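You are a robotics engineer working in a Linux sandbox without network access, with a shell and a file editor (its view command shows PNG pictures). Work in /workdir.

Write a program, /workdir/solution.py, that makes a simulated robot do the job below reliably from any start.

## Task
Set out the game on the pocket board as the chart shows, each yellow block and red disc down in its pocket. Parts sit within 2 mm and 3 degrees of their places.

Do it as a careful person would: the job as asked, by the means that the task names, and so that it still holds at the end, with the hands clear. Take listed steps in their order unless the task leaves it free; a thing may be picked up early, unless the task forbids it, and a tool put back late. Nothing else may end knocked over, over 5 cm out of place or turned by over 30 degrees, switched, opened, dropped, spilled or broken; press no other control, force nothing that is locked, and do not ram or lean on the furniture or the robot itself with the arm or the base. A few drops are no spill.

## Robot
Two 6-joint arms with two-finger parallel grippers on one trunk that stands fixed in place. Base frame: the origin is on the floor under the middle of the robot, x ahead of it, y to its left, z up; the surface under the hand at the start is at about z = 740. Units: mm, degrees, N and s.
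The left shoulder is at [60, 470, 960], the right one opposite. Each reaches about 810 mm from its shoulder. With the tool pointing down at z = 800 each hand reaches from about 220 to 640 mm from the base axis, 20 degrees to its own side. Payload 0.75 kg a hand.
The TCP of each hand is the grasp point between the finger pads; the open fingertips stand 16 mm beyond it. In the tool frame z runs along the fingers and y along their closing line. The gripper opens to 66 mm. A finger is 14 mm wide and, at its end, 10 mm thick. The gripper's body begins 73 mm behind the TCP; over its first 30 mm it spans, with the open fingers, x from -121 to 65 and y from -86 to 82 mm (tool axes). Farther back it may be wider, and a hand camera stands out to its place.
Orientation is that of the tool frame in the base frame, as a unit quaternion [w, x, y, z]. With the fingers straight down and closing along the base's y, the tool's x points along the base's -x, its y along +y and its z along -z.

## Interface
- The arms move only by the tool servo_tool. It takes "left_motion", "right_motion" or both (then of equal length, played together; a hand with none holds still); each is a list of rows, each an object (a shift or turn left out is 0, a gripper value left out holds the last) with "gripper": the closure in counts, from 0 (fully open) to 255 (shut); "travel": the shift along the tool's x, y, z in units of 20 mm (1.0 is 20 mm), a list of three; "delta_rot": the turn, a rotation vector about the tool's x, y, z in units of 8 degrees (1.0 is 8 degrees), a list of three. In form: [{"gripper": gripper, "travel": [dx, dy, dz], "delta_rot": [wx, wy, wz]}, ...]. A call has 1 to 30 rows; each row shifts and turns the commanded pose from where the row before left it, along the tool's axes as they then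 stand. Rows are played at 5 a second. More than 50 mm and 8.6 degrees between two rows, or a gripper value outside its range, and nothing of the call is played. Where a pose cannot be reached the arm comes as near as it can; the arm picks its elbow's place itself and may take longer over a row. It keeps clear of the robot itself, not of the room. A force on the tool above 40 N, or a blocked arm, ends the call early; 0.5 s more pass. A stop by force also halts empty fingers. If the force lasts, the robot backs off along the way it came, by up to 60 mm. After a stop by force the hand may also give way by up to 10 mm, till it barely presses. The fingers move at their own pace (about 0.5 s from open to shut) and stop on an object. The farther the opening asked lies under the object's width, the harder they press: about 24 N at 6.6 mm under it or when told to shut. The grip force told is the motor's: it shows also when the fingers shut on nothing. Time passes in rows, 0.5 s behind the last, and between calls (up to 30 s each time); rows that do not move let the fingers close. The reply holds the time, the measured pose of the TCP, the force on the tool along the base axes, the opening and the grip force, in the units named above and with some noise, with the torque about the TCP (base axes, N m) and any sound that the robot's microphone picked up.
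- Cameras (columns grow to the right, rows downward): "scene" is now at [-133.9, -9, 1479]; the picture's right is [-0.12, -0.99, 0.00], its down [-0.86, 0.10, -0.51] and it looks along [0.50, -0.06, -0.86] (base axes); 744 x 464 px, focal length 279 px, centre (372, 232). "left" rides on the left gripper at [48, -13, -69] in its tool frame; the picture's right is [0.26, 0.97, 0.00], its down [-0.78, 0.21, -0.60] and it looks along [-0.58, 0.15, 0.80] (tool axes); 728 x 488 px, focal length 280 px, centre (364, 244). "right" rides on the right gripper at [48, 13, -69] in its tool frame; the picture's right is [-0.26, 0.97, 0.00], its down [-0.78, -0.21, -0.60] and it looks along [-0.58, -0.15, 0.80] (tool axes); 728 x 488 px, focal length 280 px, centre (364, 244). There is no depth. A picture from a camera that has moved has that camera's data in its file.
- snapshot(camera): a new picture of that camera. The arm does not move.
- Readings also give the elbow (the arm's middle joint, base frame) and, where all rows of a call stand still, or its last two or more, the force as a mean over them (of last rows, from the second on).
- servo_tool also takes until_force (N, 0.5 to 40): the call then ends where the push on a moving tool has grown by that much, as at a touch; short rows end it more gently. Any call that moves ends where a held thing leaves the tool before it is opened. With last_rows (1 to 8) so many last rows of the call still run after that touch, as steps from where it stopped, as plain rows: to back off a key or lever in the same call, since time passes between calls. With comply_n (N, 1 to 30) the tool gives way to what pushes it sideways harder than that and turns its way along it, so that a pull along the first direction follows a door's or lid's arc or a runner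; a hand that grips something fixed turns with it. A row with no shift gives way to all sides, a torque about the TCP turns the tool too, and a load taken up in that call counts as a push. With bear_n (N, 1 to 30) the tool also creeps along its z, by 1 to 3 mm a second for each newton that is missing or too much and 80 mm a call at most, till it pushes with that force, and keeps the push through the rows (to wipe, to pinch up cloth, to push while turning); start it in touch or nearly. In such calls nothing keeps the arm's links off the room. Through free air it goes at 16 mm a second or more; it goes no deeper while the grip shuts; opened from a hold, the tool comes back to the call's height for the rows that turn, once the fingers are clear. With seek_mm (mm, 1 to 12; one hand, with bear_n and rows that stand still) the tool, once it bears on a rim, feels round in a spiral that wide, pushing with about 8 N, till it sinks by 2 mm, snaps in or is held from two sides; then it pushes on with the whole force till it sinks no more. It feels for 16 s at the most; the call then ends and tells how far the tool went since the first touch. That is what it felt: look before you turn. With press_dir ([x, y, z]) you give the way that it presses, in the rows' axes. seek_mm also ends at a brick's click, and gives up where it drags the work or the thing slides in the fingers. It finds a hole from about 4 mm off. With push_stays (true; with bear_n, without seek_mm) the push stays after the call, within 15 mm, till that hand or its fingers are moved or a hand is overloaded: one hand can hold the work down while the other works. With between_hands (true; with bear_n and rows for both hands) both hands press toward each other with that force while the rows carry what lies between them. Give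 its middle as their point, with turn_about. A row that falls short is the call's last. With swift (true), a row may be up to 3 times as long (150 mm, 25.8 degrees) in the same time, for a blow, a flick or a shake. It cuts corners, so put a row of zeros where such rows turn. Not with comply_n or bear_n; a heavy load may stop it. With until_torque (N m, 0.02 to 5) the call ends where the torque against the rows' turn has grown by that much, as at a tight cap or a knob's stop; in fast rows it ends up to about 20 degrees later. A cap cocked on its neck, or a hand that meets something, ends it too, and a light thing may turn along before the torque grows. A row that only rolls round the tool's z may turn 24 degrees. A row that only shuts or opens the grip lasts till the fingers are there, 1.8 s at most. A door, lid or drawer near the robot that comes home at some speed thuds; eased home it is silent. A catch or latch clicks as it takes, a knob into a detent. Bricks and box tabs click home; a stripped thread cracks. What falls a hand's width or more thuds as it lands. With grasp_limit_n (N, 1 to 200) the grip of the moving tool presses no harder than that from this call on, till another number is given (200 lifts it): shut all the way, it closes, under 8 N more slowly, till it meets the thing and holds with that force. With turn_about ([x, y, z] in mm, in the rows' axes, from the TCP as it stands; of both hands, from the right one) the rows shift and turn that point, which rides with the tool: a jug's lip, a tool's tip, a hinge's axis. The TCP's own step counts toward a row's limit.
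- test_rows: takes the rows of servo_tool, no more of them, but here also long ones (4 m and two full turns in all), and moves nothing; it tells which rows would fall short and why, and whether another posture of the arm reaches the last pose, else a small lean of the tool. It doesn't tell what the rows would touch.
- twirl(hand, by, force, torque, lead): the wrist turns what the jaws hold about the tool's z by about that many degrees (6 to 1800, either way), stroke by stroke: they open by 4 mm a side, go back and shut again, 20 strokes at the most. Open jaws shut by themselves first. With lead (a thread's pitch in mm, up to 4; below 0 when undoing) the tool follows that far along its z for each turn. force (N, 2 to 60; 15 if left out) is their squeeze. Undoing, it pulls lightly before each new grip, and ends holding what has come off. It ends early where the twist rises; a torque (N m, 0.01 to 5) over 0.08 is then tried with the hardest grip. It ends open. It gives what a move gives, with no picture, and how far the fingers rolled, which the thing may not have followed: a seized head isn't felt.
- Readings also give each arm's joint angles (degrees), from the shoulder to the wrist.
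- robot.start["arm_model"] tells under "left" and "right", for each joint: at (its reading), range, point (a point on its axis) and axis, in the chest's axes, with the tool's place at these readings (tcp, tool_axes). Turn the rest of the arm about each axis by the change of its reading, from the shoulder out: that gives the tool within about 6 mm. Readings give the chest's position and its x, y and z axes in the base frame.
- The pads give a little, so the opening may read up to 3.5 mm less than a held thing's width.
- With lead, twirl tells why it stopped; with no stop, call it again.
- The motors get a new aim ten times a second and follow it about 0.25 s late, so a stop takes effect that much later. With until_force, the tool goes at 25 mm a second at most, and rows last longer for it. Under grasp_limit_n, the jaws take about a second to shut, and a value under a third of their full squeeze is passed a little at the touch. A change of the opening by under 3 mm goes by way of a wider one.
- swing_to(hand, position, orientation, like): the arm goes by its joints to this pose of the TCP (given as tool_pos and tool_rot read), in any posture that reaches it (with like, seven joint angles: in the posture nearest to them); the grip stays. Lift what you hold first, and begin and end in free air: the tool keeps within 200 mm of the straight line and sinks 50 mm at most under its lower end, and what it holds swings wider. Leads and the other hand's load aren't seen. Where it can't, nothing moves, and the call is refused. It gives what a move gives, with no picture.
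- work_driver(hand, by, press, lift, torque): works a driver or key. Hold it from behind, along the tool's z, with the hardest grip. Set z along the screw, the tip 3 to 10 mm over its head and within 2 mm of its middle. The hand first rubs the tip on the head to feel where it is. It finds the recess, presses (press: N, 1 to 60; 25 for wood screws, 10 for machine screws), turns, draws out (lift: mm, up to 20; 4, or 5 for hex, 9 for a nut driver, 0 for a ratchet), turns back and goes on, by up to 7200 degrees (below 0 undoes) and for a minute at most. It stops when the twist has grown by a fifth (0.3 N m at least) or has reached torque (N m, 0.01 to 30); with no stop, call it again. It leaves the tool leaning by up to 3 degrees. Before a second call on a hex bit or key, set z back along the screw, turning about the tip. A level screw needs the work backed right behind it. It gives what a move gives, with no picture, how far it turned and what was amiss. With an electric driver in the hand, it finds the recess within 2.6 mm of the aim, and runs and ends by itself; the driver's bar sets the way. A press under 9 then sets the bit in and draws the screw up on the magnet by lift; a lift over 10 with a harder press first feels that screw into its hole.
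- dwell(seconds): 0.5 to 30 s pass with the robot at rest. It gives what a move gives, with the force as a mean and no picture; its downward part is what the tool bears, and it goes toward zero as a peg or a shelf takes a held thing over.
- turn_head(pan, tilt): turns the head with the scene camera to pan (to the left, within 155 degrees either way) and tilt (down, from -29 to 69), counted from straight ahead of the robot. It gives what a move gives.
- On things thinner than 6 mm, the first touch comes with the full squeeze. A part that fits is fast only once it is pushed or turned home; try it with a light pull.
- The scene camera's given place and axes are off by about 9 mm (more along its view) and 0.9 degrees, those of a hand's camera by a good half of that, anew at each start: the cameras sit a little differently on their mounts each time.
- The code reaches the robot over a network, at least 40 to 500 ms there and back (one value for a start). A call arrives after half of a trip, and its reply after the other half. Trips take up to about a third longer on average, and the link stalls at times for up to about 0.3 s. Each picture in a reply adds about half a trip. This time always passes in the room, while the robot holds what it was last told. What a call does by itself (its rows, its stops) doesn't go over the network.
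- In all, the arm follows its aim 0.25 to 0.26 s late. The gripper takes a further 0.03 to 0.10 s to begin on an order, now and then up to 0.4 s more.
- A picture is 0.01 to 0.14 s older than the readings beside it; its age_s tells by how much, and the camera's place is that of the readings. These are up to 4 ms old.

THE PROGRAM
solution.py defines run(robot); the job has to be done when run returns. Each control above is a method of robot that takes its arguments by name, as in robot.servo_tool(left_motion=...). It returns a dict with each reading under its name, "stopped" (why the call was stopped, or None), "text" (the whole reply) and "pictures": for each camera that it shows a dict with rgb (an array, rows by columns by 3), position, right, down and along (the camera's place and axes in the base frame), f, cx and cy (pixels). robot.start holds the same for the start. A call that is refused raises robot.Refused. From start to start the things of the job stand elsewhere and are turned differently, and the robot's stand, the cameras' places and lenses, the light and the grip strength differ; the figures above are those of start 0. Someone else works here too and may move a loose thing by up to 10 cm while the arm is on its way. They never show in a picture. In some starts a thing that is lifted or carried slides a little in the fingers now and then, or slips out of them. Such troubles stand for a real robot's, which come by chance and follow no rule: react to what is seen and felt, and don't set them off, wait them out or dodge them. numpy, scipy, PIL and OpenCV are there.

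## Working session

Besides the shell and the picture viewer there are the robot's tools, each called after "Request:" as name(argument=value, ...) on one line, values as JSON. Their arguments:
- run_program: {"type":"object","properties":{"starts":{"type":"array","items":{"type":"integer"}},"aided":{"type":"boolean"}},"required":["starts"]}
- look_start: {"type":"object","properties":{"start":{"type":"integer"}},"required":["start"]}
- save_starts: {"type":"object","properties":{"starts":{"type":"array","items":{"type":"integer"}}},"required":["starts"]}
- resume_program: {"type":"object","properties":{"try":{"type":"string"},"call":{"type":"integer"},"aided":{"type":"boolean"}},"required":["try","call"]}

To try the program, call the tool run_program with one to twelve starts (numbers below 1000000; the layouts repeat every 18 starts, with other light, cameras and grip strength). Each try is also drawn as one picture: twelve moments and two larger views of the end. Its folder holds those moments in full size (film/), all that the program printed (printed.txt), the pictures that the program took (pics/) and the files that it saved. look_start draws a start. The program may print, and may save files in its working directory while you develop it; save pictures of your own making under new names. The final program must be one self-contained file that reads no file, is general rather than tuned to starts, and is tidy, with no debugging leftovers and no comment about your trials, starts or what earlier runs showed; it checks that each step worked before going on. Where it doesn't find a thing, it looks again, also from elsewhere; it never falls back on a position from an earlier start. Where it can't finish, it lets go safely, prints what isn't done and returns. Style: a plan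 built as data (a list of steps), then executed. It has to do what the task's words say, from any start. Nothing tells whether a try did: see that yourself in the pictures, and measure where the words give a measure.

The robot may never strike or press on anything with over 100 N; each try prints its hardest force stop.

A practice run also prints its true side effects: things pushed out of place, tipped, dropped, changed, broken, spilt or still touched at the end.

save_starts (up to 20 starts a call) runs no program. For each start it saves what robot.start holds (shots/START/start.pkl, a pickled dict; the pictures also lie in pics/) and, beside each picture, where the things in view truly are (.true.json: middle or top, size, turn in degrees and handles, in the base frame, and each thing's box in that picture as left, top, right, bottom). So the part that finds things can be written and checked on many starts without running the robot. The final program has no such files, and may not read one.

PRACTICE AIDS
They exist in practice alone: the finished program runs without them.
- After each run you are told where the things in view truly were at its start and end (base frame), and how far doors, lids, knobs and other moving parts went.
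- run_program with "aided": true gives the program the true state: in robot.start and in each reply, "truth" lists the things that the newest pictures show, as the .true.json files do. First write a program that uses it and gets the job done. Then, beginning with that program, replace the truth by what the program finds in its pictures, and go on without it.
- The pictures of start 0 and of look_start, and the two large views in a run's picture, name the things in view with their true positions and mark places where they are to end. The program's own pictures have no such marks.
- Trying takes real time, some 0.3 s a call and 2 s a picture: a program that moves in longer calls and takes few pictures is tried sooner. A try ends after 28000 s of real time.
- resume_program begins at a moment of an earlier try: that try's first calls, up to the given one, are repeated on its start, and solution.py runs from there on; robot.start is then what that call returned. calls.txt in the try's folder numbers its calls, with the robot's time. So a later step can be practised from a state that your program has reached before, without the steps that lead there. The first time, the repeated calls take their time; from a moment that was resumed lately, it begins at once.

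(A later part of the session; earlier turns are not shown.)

View /tmp/m0.png

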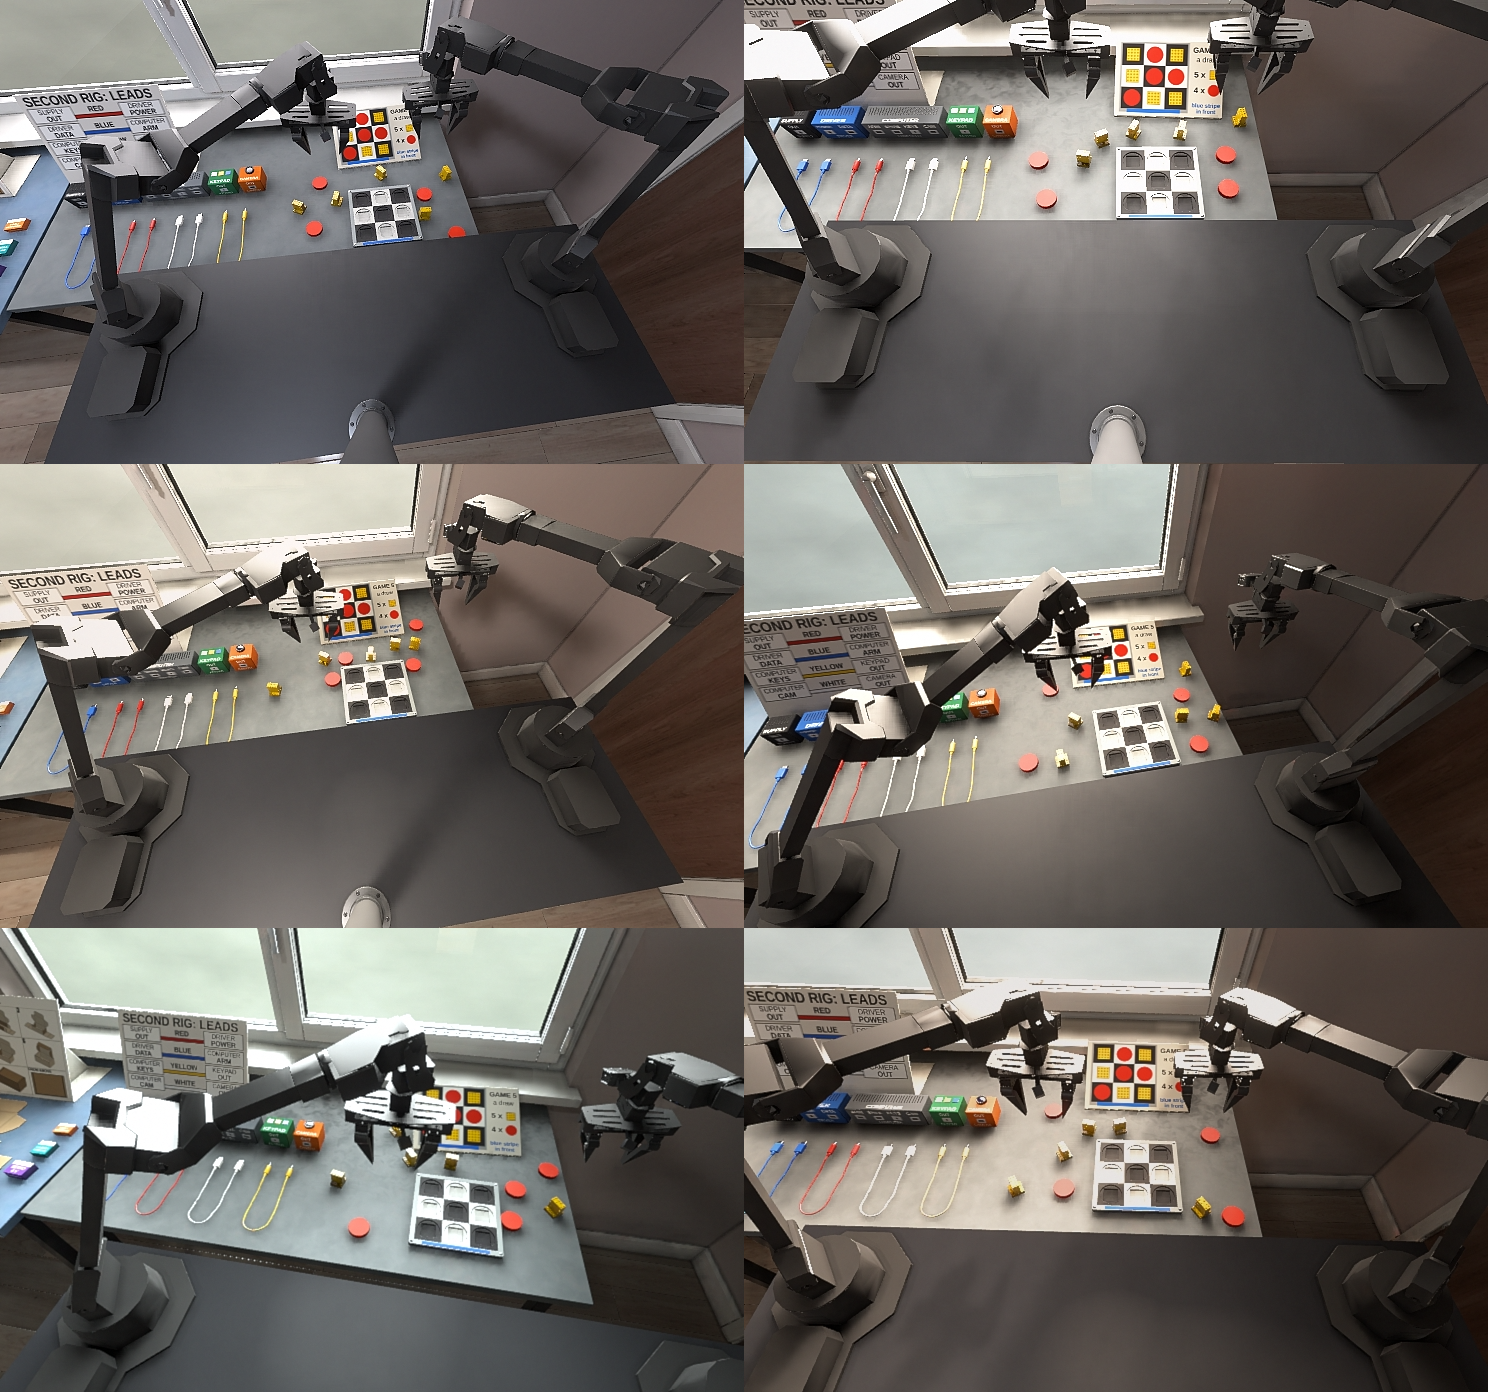

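View /tmp/m1.png

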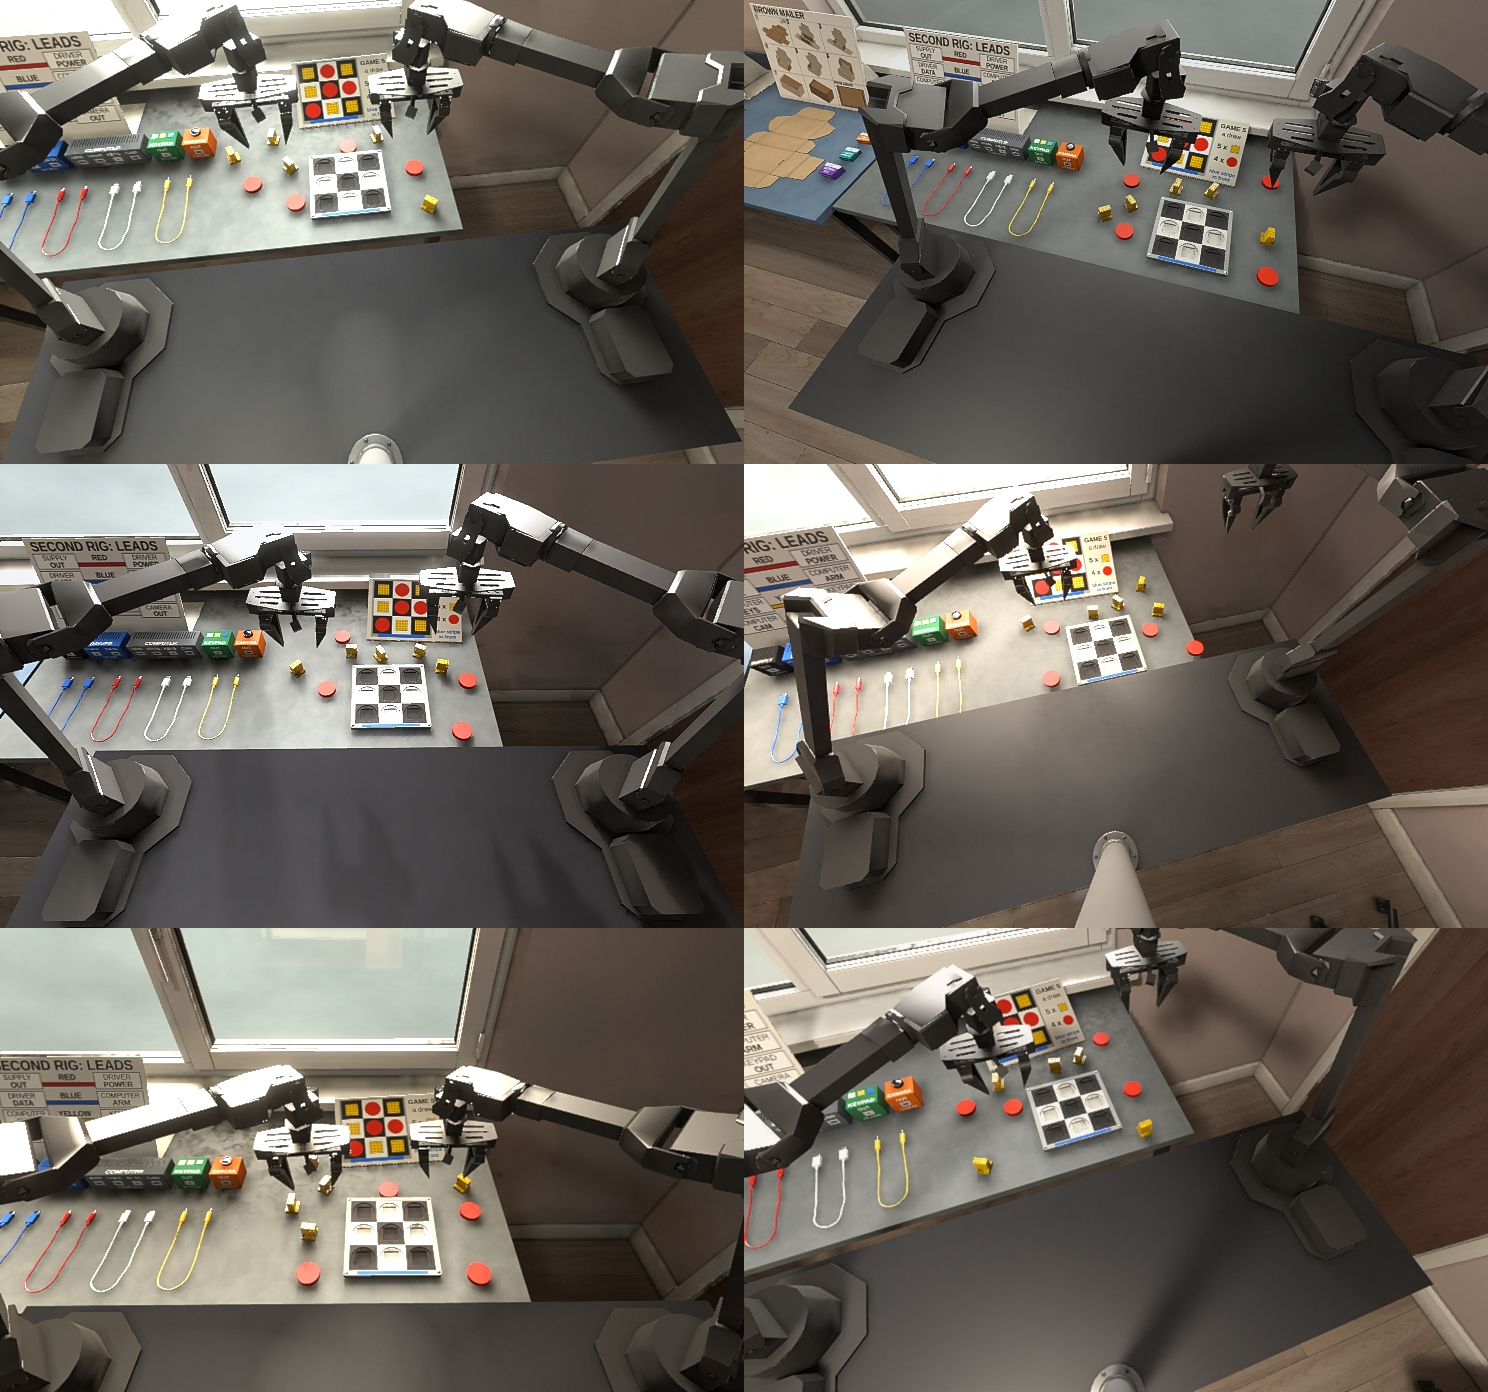

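View /tmp/m2.png

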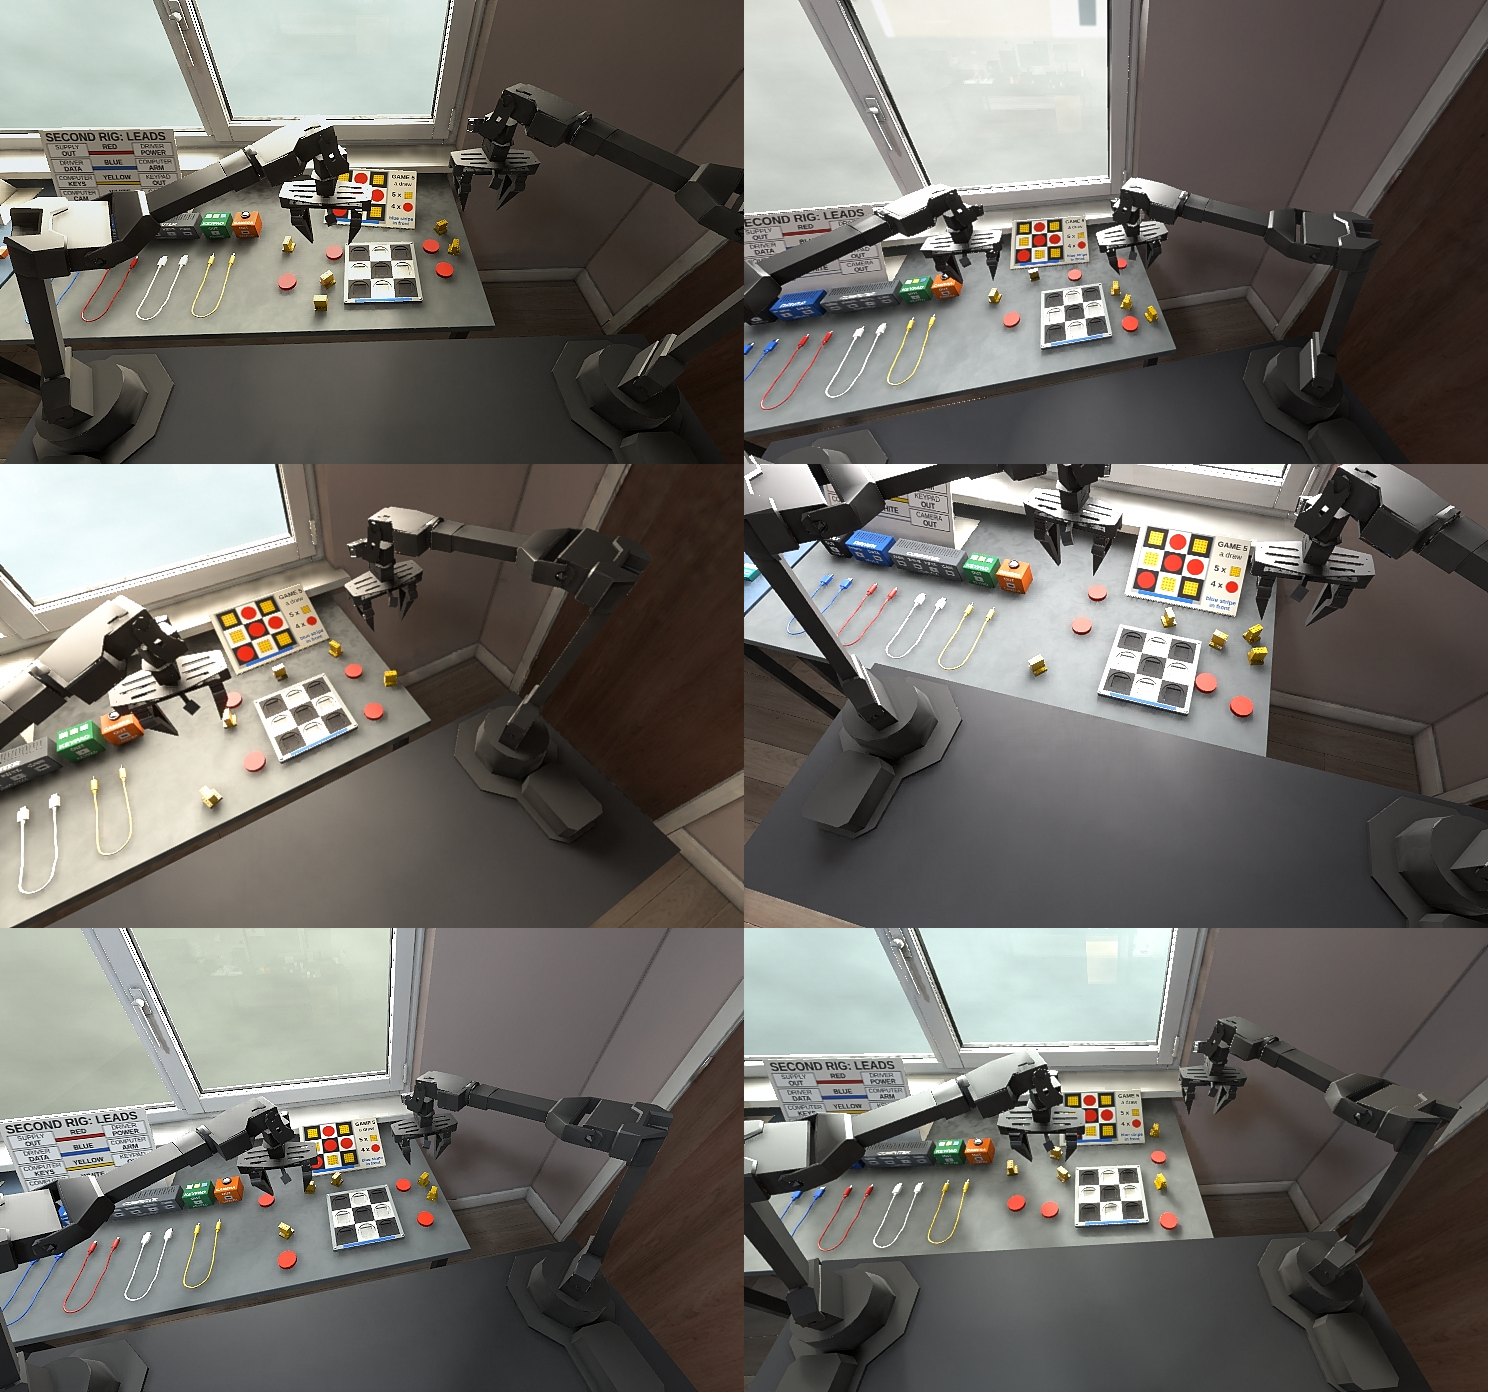

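```bash
cd /workdir; cat > /tmp/a.py <<'E'
import pickle,json,numpy as np
from PIL import Image
im=Image.new('RGB',(728*2,488*3))
for i,s in enumerate([1,5,10]):
    S=pickle.load(open(f'shots/{s}/start.pkl','rb'))
    im.paste(Image.fromarray(S['pictures']['left']['rgb']),(0,488*i))
    im.paste(Image.fromarray(S['pictures']['right']['rgb']),(728,488*i))
im.save('/tmp/h.png')
E
python3 /tmp/a.py
```

```text
(no output)
```

View /tmp/h.png

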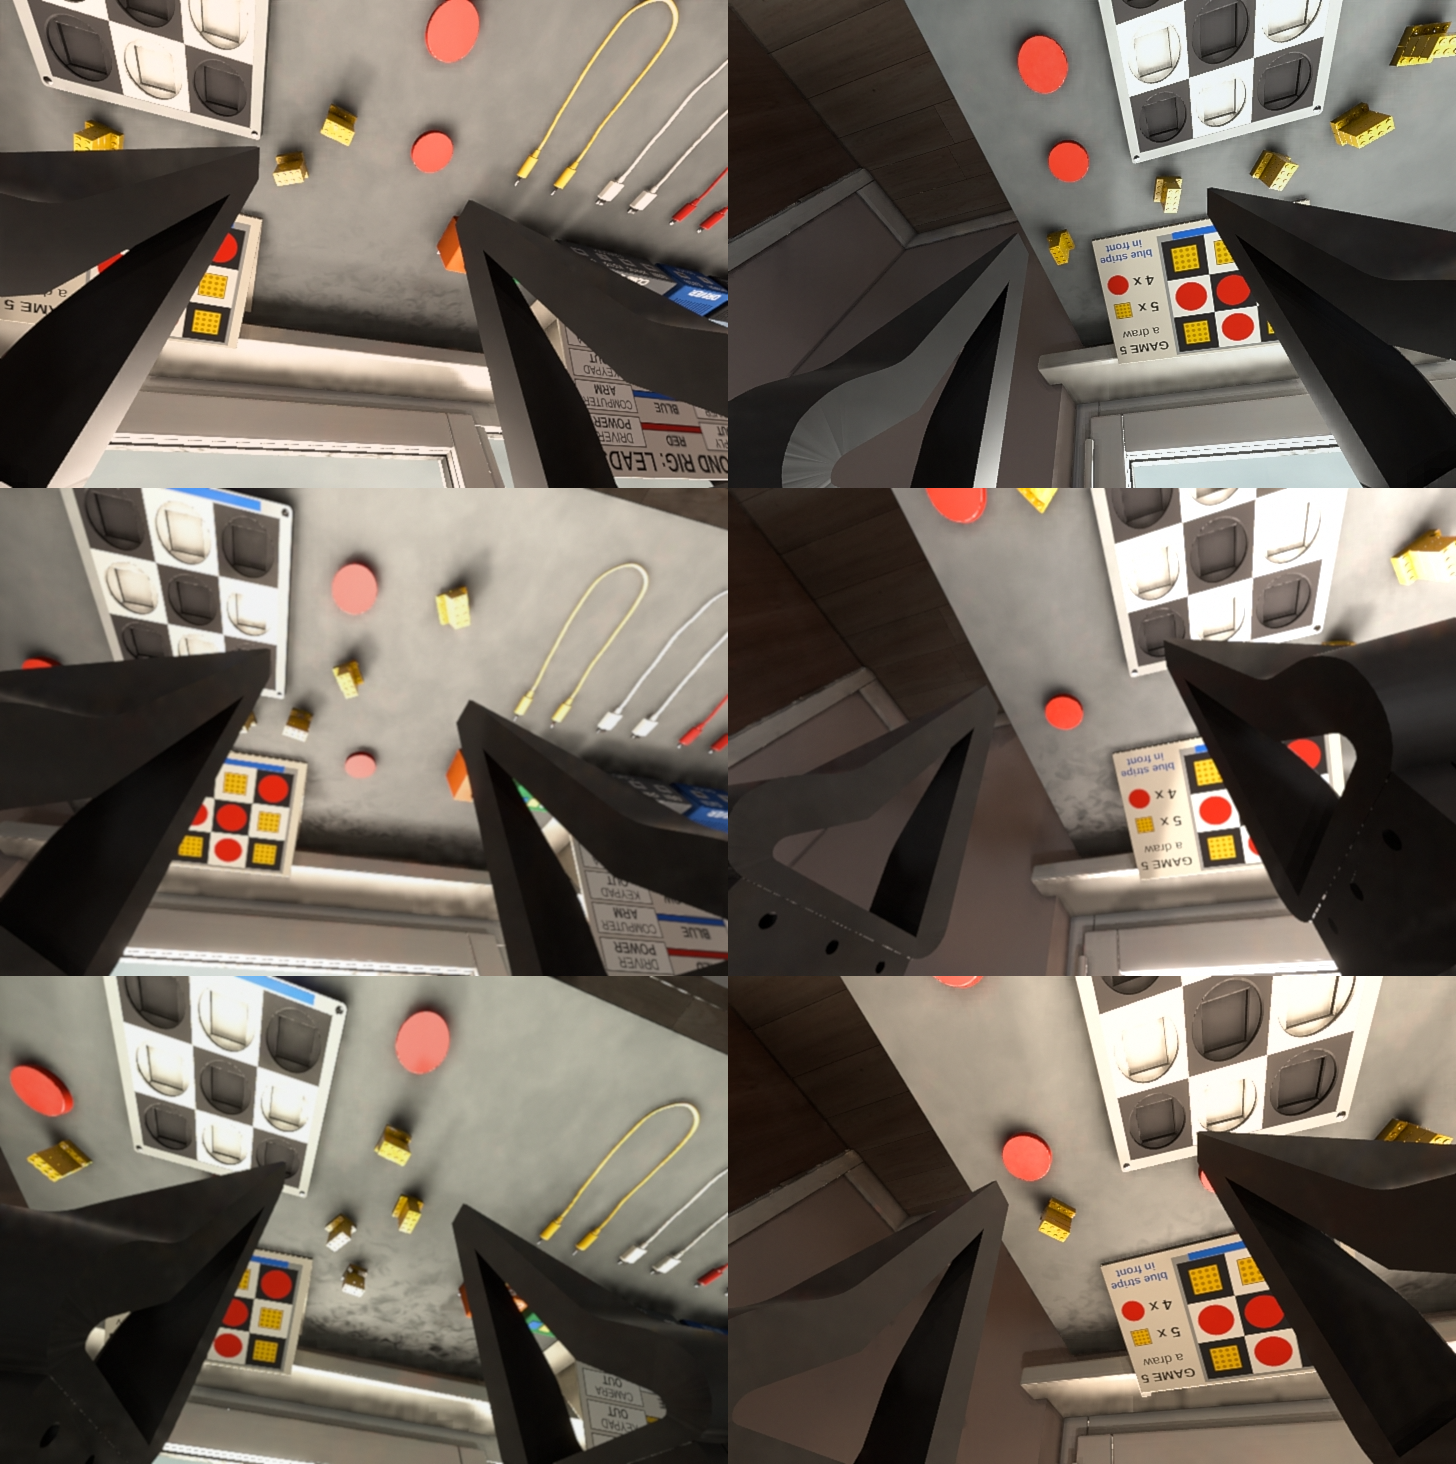

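Request:
look_start(start=10)

```text
time_s: 0.0
left_tool_pos: [336.1, 105.0, 990.3]
left_tool_rot: [-0.005, 0.002, 1.0, 0.006]
left_force: [-0.2, -0.4, 0.0]
left_ft_torque: [-0.03, -0.02, 0.01]
left_gripper_width: 65.9
left_finger_force: 0.0
left_joint angles: [52.9, 20.8, 0.0, 74.7, 0.1, 85.3, 52.6]
left_elbow: [158.3, 341.3, 1218.2]
right_tool_pos: [388.2, -150.3, 950.6]
right_tool_rot: [-0.004, -0.001, 1.0, -0.005]
right_force: [-0.2, -0.2, 0.4]
right_ft_torque: [-0.01, 0.01, -0.01]
right_gripper_width: 66.1
right_finger_force: 0.1
right_joint angles: [44.2, 22.1, 0.0, 80.5, 0.0, 78.3, 44.1]
right_elbow: [178.6, -351.2, 1216.8]
chest position: [-0.0, 0.1, 960.1]
chest axes: [[1.0, 0.0, 0.0], [0.0, 1.0, 0.0], [0.0, 0.0, 1.0]]
head pan, tilt: [0.0, 45.7]
pictures: runs/002_start10/pics/000_scene.png, runs/002_start10/pics/000_right.png, runs/002_start10/pics/000_left.png
```

View /workdir/runs/002_start10/pics/000_scene.png

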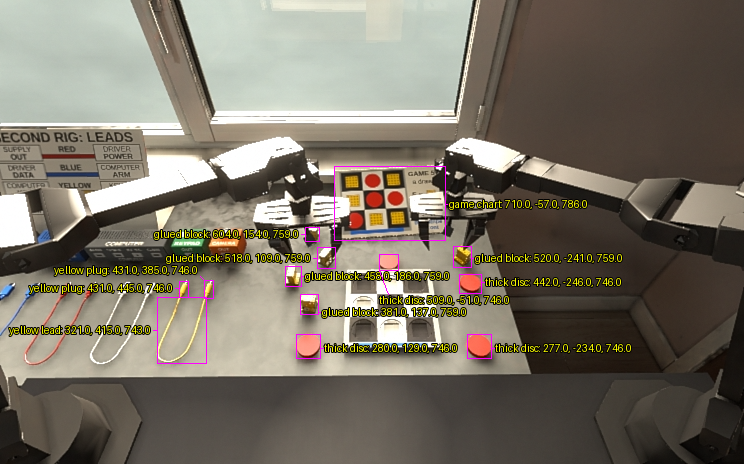

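```bash
mkdir -p /workdir/dev; cd /workdir; cat > dev/probe_lib.py <<'E'
import numpy as np, pickle, time
from scipy.spatial.transform import Rotation as Rot
LOG=[]
def quat_R(q): return Rot.from_quat([q[1],q[2],q[3],q[0]]).as_matrix()
def down_R(yaw=0.,pitch=0.):
    return Rot.from_euler('z',yaw,degrees=True).as_matrix()@Rot.from_euler('y',pitch,degrees=True).as_matrix()@np.diag([-1.,1.,-1.])
def rec(tag,r,**kw):
    d=dict(r); d['tag']=tag; d.update(kw); LOG.append(d); return r
def dump(): pickle.dump(LOG,open('log.pkl','wb'))
class Arm:
    def __init__(s,robot,side):
        s.robot=robot; s.side=side; s.r=robot.start
        s.p=np.array(s.r[side+'_tool_pos']); s.R=quat_R(s.r[side+'_tool_rot']); s.g=0
    def pos(s): return np.array(s.r[s.side+'_tool_pos'])
    def rot(s): return quat_R(s.r[s.side+'_tool_rot'])
    def go(s,p=None,R=None,g=None,step=25,tag='go',hold=0,**kw):
        p=s.p if p is None else np.array(p,float); R=s.R if R is None else R
        if g is not None: s.g=g
        rv=Rot.from_matrix(s.R.T@R).as_rotvec()
        n=int(max(1,np.ceil(np.linalg.norm(p-s.p)/step),np.ceil(np.degrees(np.linalg.norm(rv))/7)))
        rows=[]; Rc=s.R.copy()
        for i in range(n):
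            rows.append(dict(gripper=s.g,travel=list(Rc.T@(p-s.p)/n/20),delta_rot=list(np.degrees(rv)/n/8)))
            Rc=Rc@Rot.from_rotvec(rv/n).as_matrix()
        rows+= [dict(gripper=s.g)]*hold
        for i in range(0,len(rows),30):
            s.r=s.robot.servo_tool(**{s.side+'_motion':rows[i:i+30]},**kw)
        s.p=p; s.R=R
        rec(tag,s.r,cmd_p=p,cmd_R=R,side=s.side)
        e=np.degrees(Rot.from_matrix(s.rot()@R.T).as_rotvec())
        print(tag,s.side,'t',s.r['time_s'],'cmd',p.round(1),'err',(s.pos()-p).round(1),e.round(2),'F',s.r[s.side+'_force'],'w',s.r[s.side+'_gripper_width'],s.r[s.side+'_finger_force'],s.r['stopped'],list(s.r['pictures']))
        return s.r
    def snap(s,tag='snap',cam=None):
        s.r=s.robot.snapshot(camera=cam or s.side); rec(tag,s.r,side=s.side); return s.r
E
cat dev/probe_lib.py > solution.py; cat >> solution.py <<'E'
def run(robot):
    rec('start',robot.start)
    print([m for m in dir(robot) if not m.startswith('_')])
    a=Arm(robot,'right'); l=Arm(robot,'left')
    r=a.go(tag='zero'); print(r['text']); print(r.keys())
    a.go(tag='zero'); a.go(tag='zero')
    l.go([350,300,1000],down_R(0))
    r=a.snap(cam='scene'); print(r['text'])
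    for z in (950,880,830,800):
        a.go([300,-100,z],down_R(0),tag='board'); a.snap('board')
    for i in range(6): a.go(a.p+[1,0,0],tag='dx')
    for i in range(6): a.go(a.p+[-1,0,0],tag='-dx')
    for i in range(6): a.go(a.p+[0,1,0],tag='dy')
    for i in range(6): a.go(a.p+[0,-1,0],tag='-dy')
    for i in range(6): a.go(a.p+[0,0,1],tag='dz')
    for i in range(6): a.go(a.p+[0,0,-1],tag='-dz')
    a.go([330,-100,810],tag='b'); a.snap('board')
    for g in (64,128,192,255,0):
        a.go(g=g,tag='grip',hold=2); a.snap('grip')
    a.go([330,-100,850],tag='b')
    a.go([309,-227,850],tag='blk'); a.snap('blk')
    a.go([309,-227,820],tag='blk'); a.snap('blk')
    a.go([309,-227,850],tag='blk')
    a.go([388,-244,850],tag='disc'); a.snap('disc')
    a.go([388,-244,800],tag='disc'); a.snap('disc')
    a.go([388,-244,900],tag='up')
    a.go([480,-114,900],tag='chart'); a.snap('chart')
    dump()
E
```

```text
(no output)
```

Request:
run_program(starts=[0], aided=true)

```text
start 0: the program ran to its end; ended at 61 s after 74 calls; force stops 0; side effects: none; picture: runs/003_start0/film.png
truly, at the start (base frame, mm): glued block middle [458.0, -331.0, 759.0], turned -166.0 degrees; thick disc middle [388.0, -244.0, 746.0], turned 50.0 degrees; glued block middle [381.0, 162.0, 759.0], turned 64.0 degrees; glued block middle [487.0, -113.0, 759.0], turned 36.0 degrees; thick disc middle [230.0, -310.0, 746.0], turned 17.0 degrees; thick disc middle [477.0, 95.0, 746.0], turned -68.0 degrees; thick disc middle [301.0, 117.0, 746.0], turned 173.0 degrees; glued block middle [309.0, -227.0, 759.0], turned 87.0 degrees; glued block middle [396.0, 43.0, 759.0], turned -17.0 degrees; game chart middle [646.0, -114.0, 786.0], turned -88.0 degrees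; yellow plug middle [381.0, 335.0, 746.0], turned -90.0 degrees; yellow lead middle [271.0, 365.0, 743.0]; yellow plug middle [381.0, 395.0, 746.0], turned -90.0 degrees
truly, at the end (base frame, mm): glued block middle [458.0, -331.0, 759.0], turned -166.0 degrees; thick disc middle [388.0, -244.0, 746.0], turned 50.0 degrees; glued block middle [381.0, 162.0, 759.0], turned 64.0 degrees; glued block middle [487.0, -113.0, 759.0], turned 36.0 degrees; thick disc middle [230.0, -310.0, 746.0], turned 17.0 degrees; thick disc middle [477.0, 95.0, 746.0], turned -68.0 degrees; thick disc middle [301.0, 117.0, 746.0], turned 173.0 degrees; glued block middle [240.0, -260.0, 759.0], turned 87.0 degrees; glued block middle [396.0, 43.0, 759.0], turned -17.0 degrees; game chart middle [646.0, -114.0, 786.0], turned -88.0 degrees; yellow plug middle [381.0, 335.0, 746.0], turned -90.0 degrees; yellow plug middle [381.0, 395.0, 746.0], turned -90.0 degrees; yellow lead middle [271.0, 365.0, 743.0]
-100.  806.] err [ 0.1 -1.  -6.4] [-0.69  0.23 -0.34] F [1.7, 2.2, -1.7] w 66.0 0.0 None []
-dz right t 36.3 cmd [ 300. -100.  805.] err [-0.1 -1.2 -5.3] [-0.69  0.23 -0.34] F [0.7, 1.8, -1.9] w 66.0 0.0 None []
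-dz right t 37.1 cmd [ 300. -100.  804.] err [-0.2 -1.1 -4.2] [-0.69  0.23 -0.34] F [1.6, 1.3, -1.7] w 66.0 0.0 None []
-dz right t 37.9 cmd [ 300. -100.  803.] err [-0.1 -1.1 -3.2] [-0.69  0.23 -0.34] F [0.4, 1.3, 0.2] w 66.0 0.2 None []
-dz right t 38.7 cmd [ 300. -100.  802.] err [ 0.1 -1.  -2.1] [-0.57  0.23 -0.34] F [0.9, 0.3, -0.4] w 66.0 0.1 None []
-dz right t 39.5 cmd [ 300. -100.  801.] err [ 0.5 -0.6 -1.1] [-0.46  0.11 -0.34] F [0.0, 1.5, -0.7] w 66.0 0.0 None []
-dz right t 40.3 cmd [ 300. -100.  800.] err [ 0.9 -0.1 -0.1] [-0.34  0.   -0.34] F [-0.1, 0.9, -0.6] w 66.0 0.1 None []
b right t 41.3 cmd [ 330. -100.  810.] err [ 1.1 -1.4  1.9] [-0.11 -0.23 -0.34] F [-1.0, -3.1, 0.3] w 66.0 0.0 None []
grip right t 42.9 cmd [ 330. -100.  810.] err [ 1.3 -1.1  2. ] [ 0.   -0.23 -0.34] F [-1.5, -2.3, 1.4] w 49.0 0.1 None []
grip right t 44.5 cmd [ 330. -100.  810.] err [ 1.4 -0.9  2. ] [ 0.   -0.23 -0.34] F [-1.5, -2.0, 0.0] w 33.0 0.1 None []
grip right t 46.0 cmd [ 330. -100.  810.] err [ 1.5 -0.6  2.2] [ 0.   -0.23  0.  ] F [-0.8, -1.9, 1.7] w 16.2 0.0 None []
grip right t 47.6 cmd [ 330. -100.  810.] err [ 1.6 -0.5  2.3] [ 0.   -0.23  0.  ] F [-1.4, -1.9, 0.4] w 0.1 18.9 None []
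grip right t 49.3 cmd [ 330. -100.  810.] err [ 1.5 -1.   2. ] [-0.23 -0.11  0.  ] F [-1.5, -2.7, 0.5] w 65.4 0.0 None []
b right t 50.5 cmd [ 330. -100.  850.] err [ -0.8  -3.9 -12. ] [-1.15  0.57  0.  ] F [-1.0, 0.2, -2.4] w 65.4 0.0 None []
blk right t 52.3 cmd [ 309. -227.  850.] err [ 0.9  0.7 -1.5] [-0.34  0.34  0.  ] F [2.9, 2.2, -1.8] w 65.4 0.1 None []
blk right t 53.5 cmd [ 309. -227.  820.] err [2.6 2.1 5.9] [ 0.46 -0.57  0.  ] F [0.4, 1.0, 1.5] w 65.4 0.1 None []
blk right t 54.6 cmd [ 309. -227.  850.] err [-2.9 -3.1 -6.3] [-0.57  0.69  0.  ] F [-0.2, 0.5, -1.3] w 65.4 0.1 None []
disc right t 56.0 cmd [ 388. -244.  850.] err [-2.  -0.1  1.4] [ 0.34 -0.11 -0.11] F [-3.1, -0.8, 1.9] w 65.4 0.0 None []
disc right t 57.2 cmd [ 388. -244.  800.] err [2.5 2.7 4.5] [ 0.57 -0.34 -0.11] F [0.9, 0.6, 0.1] w 65.4 0.1 None []
up right t 58.7 cmd [ 388. -244.  900.] err [-3.1 -0.8 -9.3] [-0.34  1.15  0.11] F [-0.9, -1.0, -1.9] w 65.4 0.0 None []
chart right t 60.7 cmd [ 480. -114.  900.] err [-0.2 -2.4  0. ] [0.23 0.23 0.11] F [-5.0, -4.9, 0.2] w 65.4 0.0 None []
```

```bash
cd /workdir; ls runs/003_start0 runs/003_start0/pics | head -80; cat runs/003_start0/printed.txt | cut -c1-220 | head -100
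```

```text
runs/003_start0:
calls.txt
film
film.png
log.pkl
pics
printed.txt
solution.py

runs/003_start0/pics:
000_left.json
000_left.png
000_right.json
000_right.png
000_scene.json
000_scene.png
006_scene.json
006_scene.png
008_right.json
008_right.png
010_right.json
010_right.png
012_right.json
012_right.png
015_right.json
015_right.png
058_right.json
058_right.png
060_right.json
060_right.png
062_right.json
062_right.png
065_right.json
065_right.png
067_right.json
067_right.png
069_right.json
069_right.png
073_right.json
073_right.png
075_right.json
075_right.png
078_right.json
078_right.png
080_right.json
080_right.png
084_right.json
084_right.png
['Refused', 'start']
zero right t 0.9 cmd [ 360.6 -210.4 1034.1] err [-0.5  0.3  0. ] [ 0.11  0.23 -0.  ] F [0.4, 1.0, -0.6] w 66.0 0.0 None []
time_s: 0.9
left_tool_pos: [349.2, 47.9, 1023.4]
left_tool_rot: [-0.005, 0.002, 1.0, 0.008]
left_force: [0.8, -0.5, 0.3]
left_mean force: [1.69, -2.76, 1.06]
left_ft_torque: [0.01, 0.02, -0.02]
left_gripper_width: 65.8
left_finger_force: 0.2
left_joint angles: [55.6, 34.6, 0.0, 45.8, 0.0, 100.6, 55.3]
left_elbow: [181.9, 290.9, 1172.7]
right_tool_pos: [360.1, -210.1, 1034.1]
right_tool_rot: [-0.007, -0.004, 1.0, -0.003]
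right_force: [0.4, 1.0, -0.6]
right_mean force: [0.14, -0.03, 0.13]
right_ft_torque: [0.01, 0.01, 0.01]
right_gripper_width: 66.0
right_finger_force: 0.0
right_joint angles: [40.7, 7.9, 0.0, 85.0, 0.3, 87.9, 40.3]
right_elbow: [136.0, -404.3, 1249.0]
right joints allow a turn about the tool's z of: [130.0, -210.0]
chest position: [-0.0, -0.0, 959.8]
chest axes: [[1.0, 0.0, 0.0], [0.0, 1.0, 0.0], [0.0, 0.0, 1.0]]
head pan, tilt: [-7.0, 59.6]
dict_keys(['stopped', 'text', 'time_s', 'left_tool_pos', 'left_tool_rot', 'left_force', 'left_mean force', 'left_ft_torque', 'left_gripper_width', 'left_finger_force', 'left_joint angles', 'left_elbow', 'right_tool_pos',
zero right t 1.7 cmd [ 360.6 -210.4 1034.1] err [ 0.1 -0.4  0. ] [-0.   -0.   -0.11] F [0.8, 0.0, -0.3] w 66.0 0.0 None []
zero right t 2.5 cmd [ 360.6 -210.4 1034.1] err [ 0.1 -0.4  0. ] [-0.   -0.   -0.11] F [0.5, 0.5, 0.2] w 66.0 0.2 None []
go left t 5.3 cmd [ 350.  300. 1000.] err [-0.7 -0.3 -0.8] [-0.23  0.57  0.11] F [3.7, -1.9, 0.7] w 65.8 0.1 None []
taken
board right t 7.5 cmd [ 300. -100.  950.] err [-1.5 -4.5  1.1] [-0.46  0.11 -0.11] F [-0.9, -2.5, 0.2] w 66.0 0.1 None []
board right t 8.8 cmd [ 300. -100.  880.] err [1.9 0.1 5.3] [ 0.23 -0.46 -0.34] F [-0.1, 0.8, 2.1] w 66.0 0.1 None []
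board right t 10.0 cmd [ 300. -100.  830.] err [3.3 1.9 5.8] [ 0.23 -0.46 -0.34] F [0.0, 1.1, 0.6] w 66.0 0.0 None []
board right t 11.1 cmd [ 300. -100.  800.] err [3.5 2.1 7. ] [ 0.23 -0.46 -0.34] F [1.1, 1.3, 1.2] w 66.0 0.0 None []
dx right t 12.1 cmd [ 301. -100.  800.] err [2.7 2.1 5.7] [ 0.23 -0.46 -0.34] F [-0.3, 0.2, 0.3] w 66.0 0.1 None []
dx right t 12.9 cmd [ 302. -100.  800.] err [1.2 1.4 4.2] [ 0.   -0.34 -0.34] F [-0.2, -0.5, 1.0] w 66.0 0.1 None []
dx right t 13.7 cmd [ 303. -100.  800.] err [0.8 0.8 3.7] [ 0.   -0.23 -0.34] F [-2.3, -1.8, 1.0] w 66.0 0.0 None []
dx right t 14.5 cmd [ 304. -100.  800.] err [0.  0.7 3.5] [ 0.   -0.23 -0.34] F [-1.4, -1.9, 0.8] w 66.0 0.1 None []
dx right t 15.3 cmd [ 305. -100.  800.] err [ 0.  -0.2  3. ] [-0.11 -0.23 -0.34] F [-1.4, -2.3, 1.4] w 66.0 0.1 None []
dx right t 16.1 cmd [ 306. -100.  800.] err [-0.5 -0.7  1.8] [-0.23 -0.11 -0.34] F [-2.3, -3.3, 0.9] w 66.0 0.1 None []
-dx right t 16.9 cmd [ 305. -100.  800.] err [ 0.5 -0.7  1.5] [-0.23 -0.11 -0.34] F [-1.3, -2.6, 2.6] w 66.0 0.0 None []
-dx right t 17.7 cmd [ 304. -100.  800.] err [ 1.6 -0.6  1.6] [-0.23 -0.11 -0.34] F [0.1, -1.1, -0.1] w 66.0 0.1 None []
-dx right t 18.5 cmd [ 303. -100.  800.] err [ 2.6 -0.6  1.5] [-0.23 -0.11 -0.34] F [0.5, 0.0, -0.1] w 66.0 0.1 None []
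-dx right t 19.3 cmd [ 302. -100.  800.] err [ 3.3 -0.4  1.4] [-0.23 -0.11 -0.23] F [0.1, 0.6, 0.4] w 66.0 0.0 None []
-dx right t 20.1 cmd [ 301. -100.  800.] err [3.  0.1 0.7] [-0.11 -0.23 -0.23] F [1.4, 1.7, 0.4] w 66.0 0.1 None []
-dx right t 20.9 cmd [ 300. -100.  800.] err [3.9 0.  0.6] [-0.11 -0.23 -0.23] F [0.8, 1.8, 0.5] w 66.0 0.0 None []
dy right t 21.7 cmd [300. -99. 800.] err [ 3.5 -0.9  0.5] [-0.11 -0.11 -0.23] F [-0.9, 0.1, 0.5] w 66.0 0.0 None []
dy right t 22.5 cmd [300. -98. 800.] err [ 2.6 -1.2  0.4] [-0.11 -0.11 -0.23] F [0.1, -1.1, 0.1] w 66.0 0.0 None []
dy right t 23.5 cmd [300. -97. 800.] err [ 2.4 -2.   0.4] [-0.11 -0.11 -0.23] F [-2.0, -2.7, 0.1] w 66.0 0.0 None []
dy right t 24.3 cmd [300. -96. 800.] err [ 2.1 -2.   1.3] [-0.23 -0.11 -0.23] F [-1.3, -2.5, 0.4] w 66.0 0.0 None []
dy right t 25.1 cmd [300. -95. 800.] err [ 1.6 -2.3  1.8] [-0.11 -0.11 -0.23] F [-1.9, -3.1, 0.3] w 66.0 0.2 None []
dy right t 25.9 cmd [300. -94. 800.] err [ 1.2 -2.1  1.9] [-0.11 -0.23 -0.23] F [-2.2, -3.3, -0.9] w 66.0 0.1 None []
-dy right t 26.7 cmd [300. -95. 800.] err [ 1.3 -1.   1.9] [-0.11 -0.23 -0.23] F [-0.3, -1.5, 1.1] w 66.0 0.1 None []
-dy right t 27.5 cmd [300. -96. 800.] err [1.3 0.1 1.9] [-0.11 -0.23 -0.23] F [-0.6, -0.9, -0.2] w 66.0 0.0 None []
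-dy right t 28.3 cmd [300. -97. 800.] err [1.3 1.  1.9] [-0.11 -0.23 -0.23] F [0.9, 2.0, 0.2] w 66.0 0.0 None []
-dy right t 29.1 cmd [300. -98. 800.] err [0.7 1.1 0.8] [-0.23 -0.11 -0.23] F [1.1, 1.5, 0.5] w 66.0 0.1 None []
-dy right t 29.9 cmd [300. -99. 800.] err [ 1.2  0.6 -0.1] [-0.34 -0.11 -0.34] F [1.9, 2.0, -1.3] w 66.0 0.0 None []
-dy right t 30.7 cmd [ 300. -100.  800.] err [ 0.3  0.7 -0.9] [-0.34  0.   -0.34] F [1.8, 1.6, 0.2] w 66.0 0.1 None []
dz right t 31.5 cmd [ 300. -100.  801.] err [ 0.3  0.5 -2. ] [-0.34  0.   -0.34] F [-0.2, 2.9, 0.4] w 66.0 0.0 None []
dz right t 32.3 cmd [ 300. -100.  802.] err [ 0.3  0.4 -3. ] [-0.34  0.   -0.34] F [1.2, 1.4, -0.4] w 66.0 0.0 None []
dz right t 33.1 cmd [ 300. -100.  803.] err [ 0.5  0.2 -3.6] [-0.46  0.   -0.34] F [1.4, 1.6, -2.0] w 66.0 0.1 None []
dz right t 33.9 cmd [ 300. -100.  804.] err [ 0.2 -0.7 -4.6] [-0.57  0.23 -0.34] F [0.6, 0.6, -1.8] w 66.0 0.0 None []
dz right t 34.7 cmd [ 300. -100.  805.] err [ 0.2 -0.8 -5.5] [-0.57  0.23 -0.34] F [1.4, 2.2, -1.1] w 66.0 0.0 None []
dz right t 35.5 cmd [ 300. -100.  806.] err [ 0.1 -1.  -6.4] [-0.69  0.23 -0.34] F [1.7, 2.2, -1.7] w 66.0 0.0 None []
-dz right t 36.3 cmd [ 300. -100.  805.] err [-0.1 -1.2 -5.3] [-0.69  0.23 -0.34] F [0.7, 1.8, -1.9] w 66.0 0.0 None []
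-dz right t 37.1 cmd [ 300. -100.  804.] err [-0.2 -1.1 -4.2] [-0.69  0.23 -0.34] F [1.6, 1.3, -1.7] w 66.0 0.0 None []
-dz right t 37.9 cmd [ 300. -100.  803.] err [-0.1 -1.1 -3.2] [-0.69  0.23 -0.34] F [0.4, 1.3, 0.2] w 66.0 0.2 None []
-dz right t 38.7 cmd [ 300. -100.  802.] err [ 0.1 -1.  -2.1] [-0.57  0.23 -0.34] F [0.9, 0.3, -0.4] w 66.0 0.1 None []
-dz right t 39.5 cmd [ 300. -100.  801.] err [ 0.5 -0.6 -1.1] [-0.46  0.11 -0.34] F [0.0, 1.5, -0.7] w 66.0 0.0 None []
-dz right t 40.3 cmd [ 300. -100.  800.] err [ 0.9 -0.1 -0.1] [-0.34  0.   -0.34] F [-0.1, 0.9, -0.6] w 66.0 0.1 None []
b right t 41.3 cmd [ 330. -100.  810.] err [ 1.1 -1.4  1.9] [-0.11 -0.23 -0.34] F [-1.0, -3.1, 0.3] w 66.0 0.0 None []
grip right t 42.9 cmd [ 330. -100.  810.] err [ 1.3 -1.1  2. ] [ 0.   -0.23 -0.34] F [-1.5, -2.3, 1.4] w 49.0 0.1 None []
grip right t 44.5 cmd [ 330. -100.  810.] err [ 1.4 -0.9  2. ] [ 0.   -0.23 -0.34] F [-1.5, -2.0, 0.0] w 33.0 0.1 None []
grip right t 46.0 cmd [ 330. -100.  810.] err [ 1.5 -0.6  2.2] [ 0.   -0.23  0.  ] F [-0.8, -1.9, 1.7] w 16.2 0.0 None []
grip right t 47.6 cmd [ 330. -100.  810.] err [ 1.6 -0.5  2.3] [ 0.   -0.23  0.  ] F [-1.4, -1.9, 0.4] w 0.1 18.9 None []
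grip right t 49.3 cmd [ 330. -100.  810.] err [ 1.5 -1.   2. ] [-0.23 -0.11  0.  ] F [-1.5, -2.7, 0.5] w 65.4 0.0 None []
b right t 50.5 cmd [ 330. -100.  850.] err [ -0.8  -3.9 -12. ] [-1.15  0.57  0.  ] F [-1.0, 0.2, -2.4] w 65.4 0.0 None []
blk right t 52.3 cmd [ 309. -227.  850.] err [ 0.9  0.7 -1.5] [-0.34  0.34  0.  ] F [2.9, 2.2, -1.8] w 65.4 0.1 None []
blk right t 53.5 cmd [ 309. -227.  820.] err [2.6 2.1 5.9] [ 0.46 -0.57  0.  ] F [0.4, 1.0, 1.5] w 65.4 0.1 None []
blk right t 54.6 cmd [ 309. -227.  850.] err [-2.9 -3.1 -6.3] [-0.57  0.69  0.  ] F [-0.2, 0.5, -1.3] w 65.4 0.1 None []
disc right t 56.0 cmd [ 388. -244.  850.] err [-2.  -0.1  1.4] [ 0.34 -0.11 -0.11] F [-3.1, -0.8, 1.9] w 65.4 0.0 None []
disc right t 57.2 cmd [ 388. -244.  800.] err [2.5 2.7 4.5] [ 0.57 -0.34 -0.11] F [0.9, 0.6, 0.1] w 65.4 0.1 None []
up right t 58.7 cmd [ 388. -244.  900.] err [-3.1 -0.8 -9.3] [-0.34  1.15  0.11] F [-0.9, -1.0, -1.9] w 65.4 0.0 None []
chart right t 60.7 cmd [ 480. -114.  900.] err [-0.2 -2.4  0. ] [0.23 0.23 0.11] F [-5.0, -4.9, 0.2] w 65.4 0.0 None []
```

```bash
cd /workdir; cat > dev/mont.py <<'E'
import sys
from PIL import Image, ImageDraw
def mont(files,out,cols=2,scale=1.0):
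    ims=[Image.open(f).convert('RGB') for f in files]
    w=max(i.width for i in ims); h=max(i.height for i in ims)
    w=int(w*scale);h=int(h*scale)
    M=Image.new('RGB',(w*cols,h*((len(ims)+cols-1)//cols)))
    for k,(f,i) in enumerate(zip(files,ims)):
        i=i.resize((int(i.width*scale),int(i.height*scale)),Image.LANCZOS)
        ImageDraw.Draw(i).text((3,3),f.split('/')[-1],fill=(0,255,0))
        M.paste(i,(w*(k%cols),h*(k//cols)))
    M.save(out)
if __name__=='__main__':
    mont(sys.argv[4:],sys.argv[1],int(sys.argv[2]),float(sys.argv[3]))
E
cd runs/003_start0/pics; python3 /workdir/dev/mont.py /tmp/h.png 2 1 008_right.png 010_right.png 012_right.png 015_right.png 058_right.png 067_right.png;  python3 /workdir/dev/mont.py /tmp/h2.png 2 1 065_right.png 073_right.png 075_right.png 078_right.png 080_right.png 084_right.png; tail -3 ../calls.txt
```

```text
72 58.7 s servo_tool
73 60.7 s servo_tool
74 60.8 s snapshot
```

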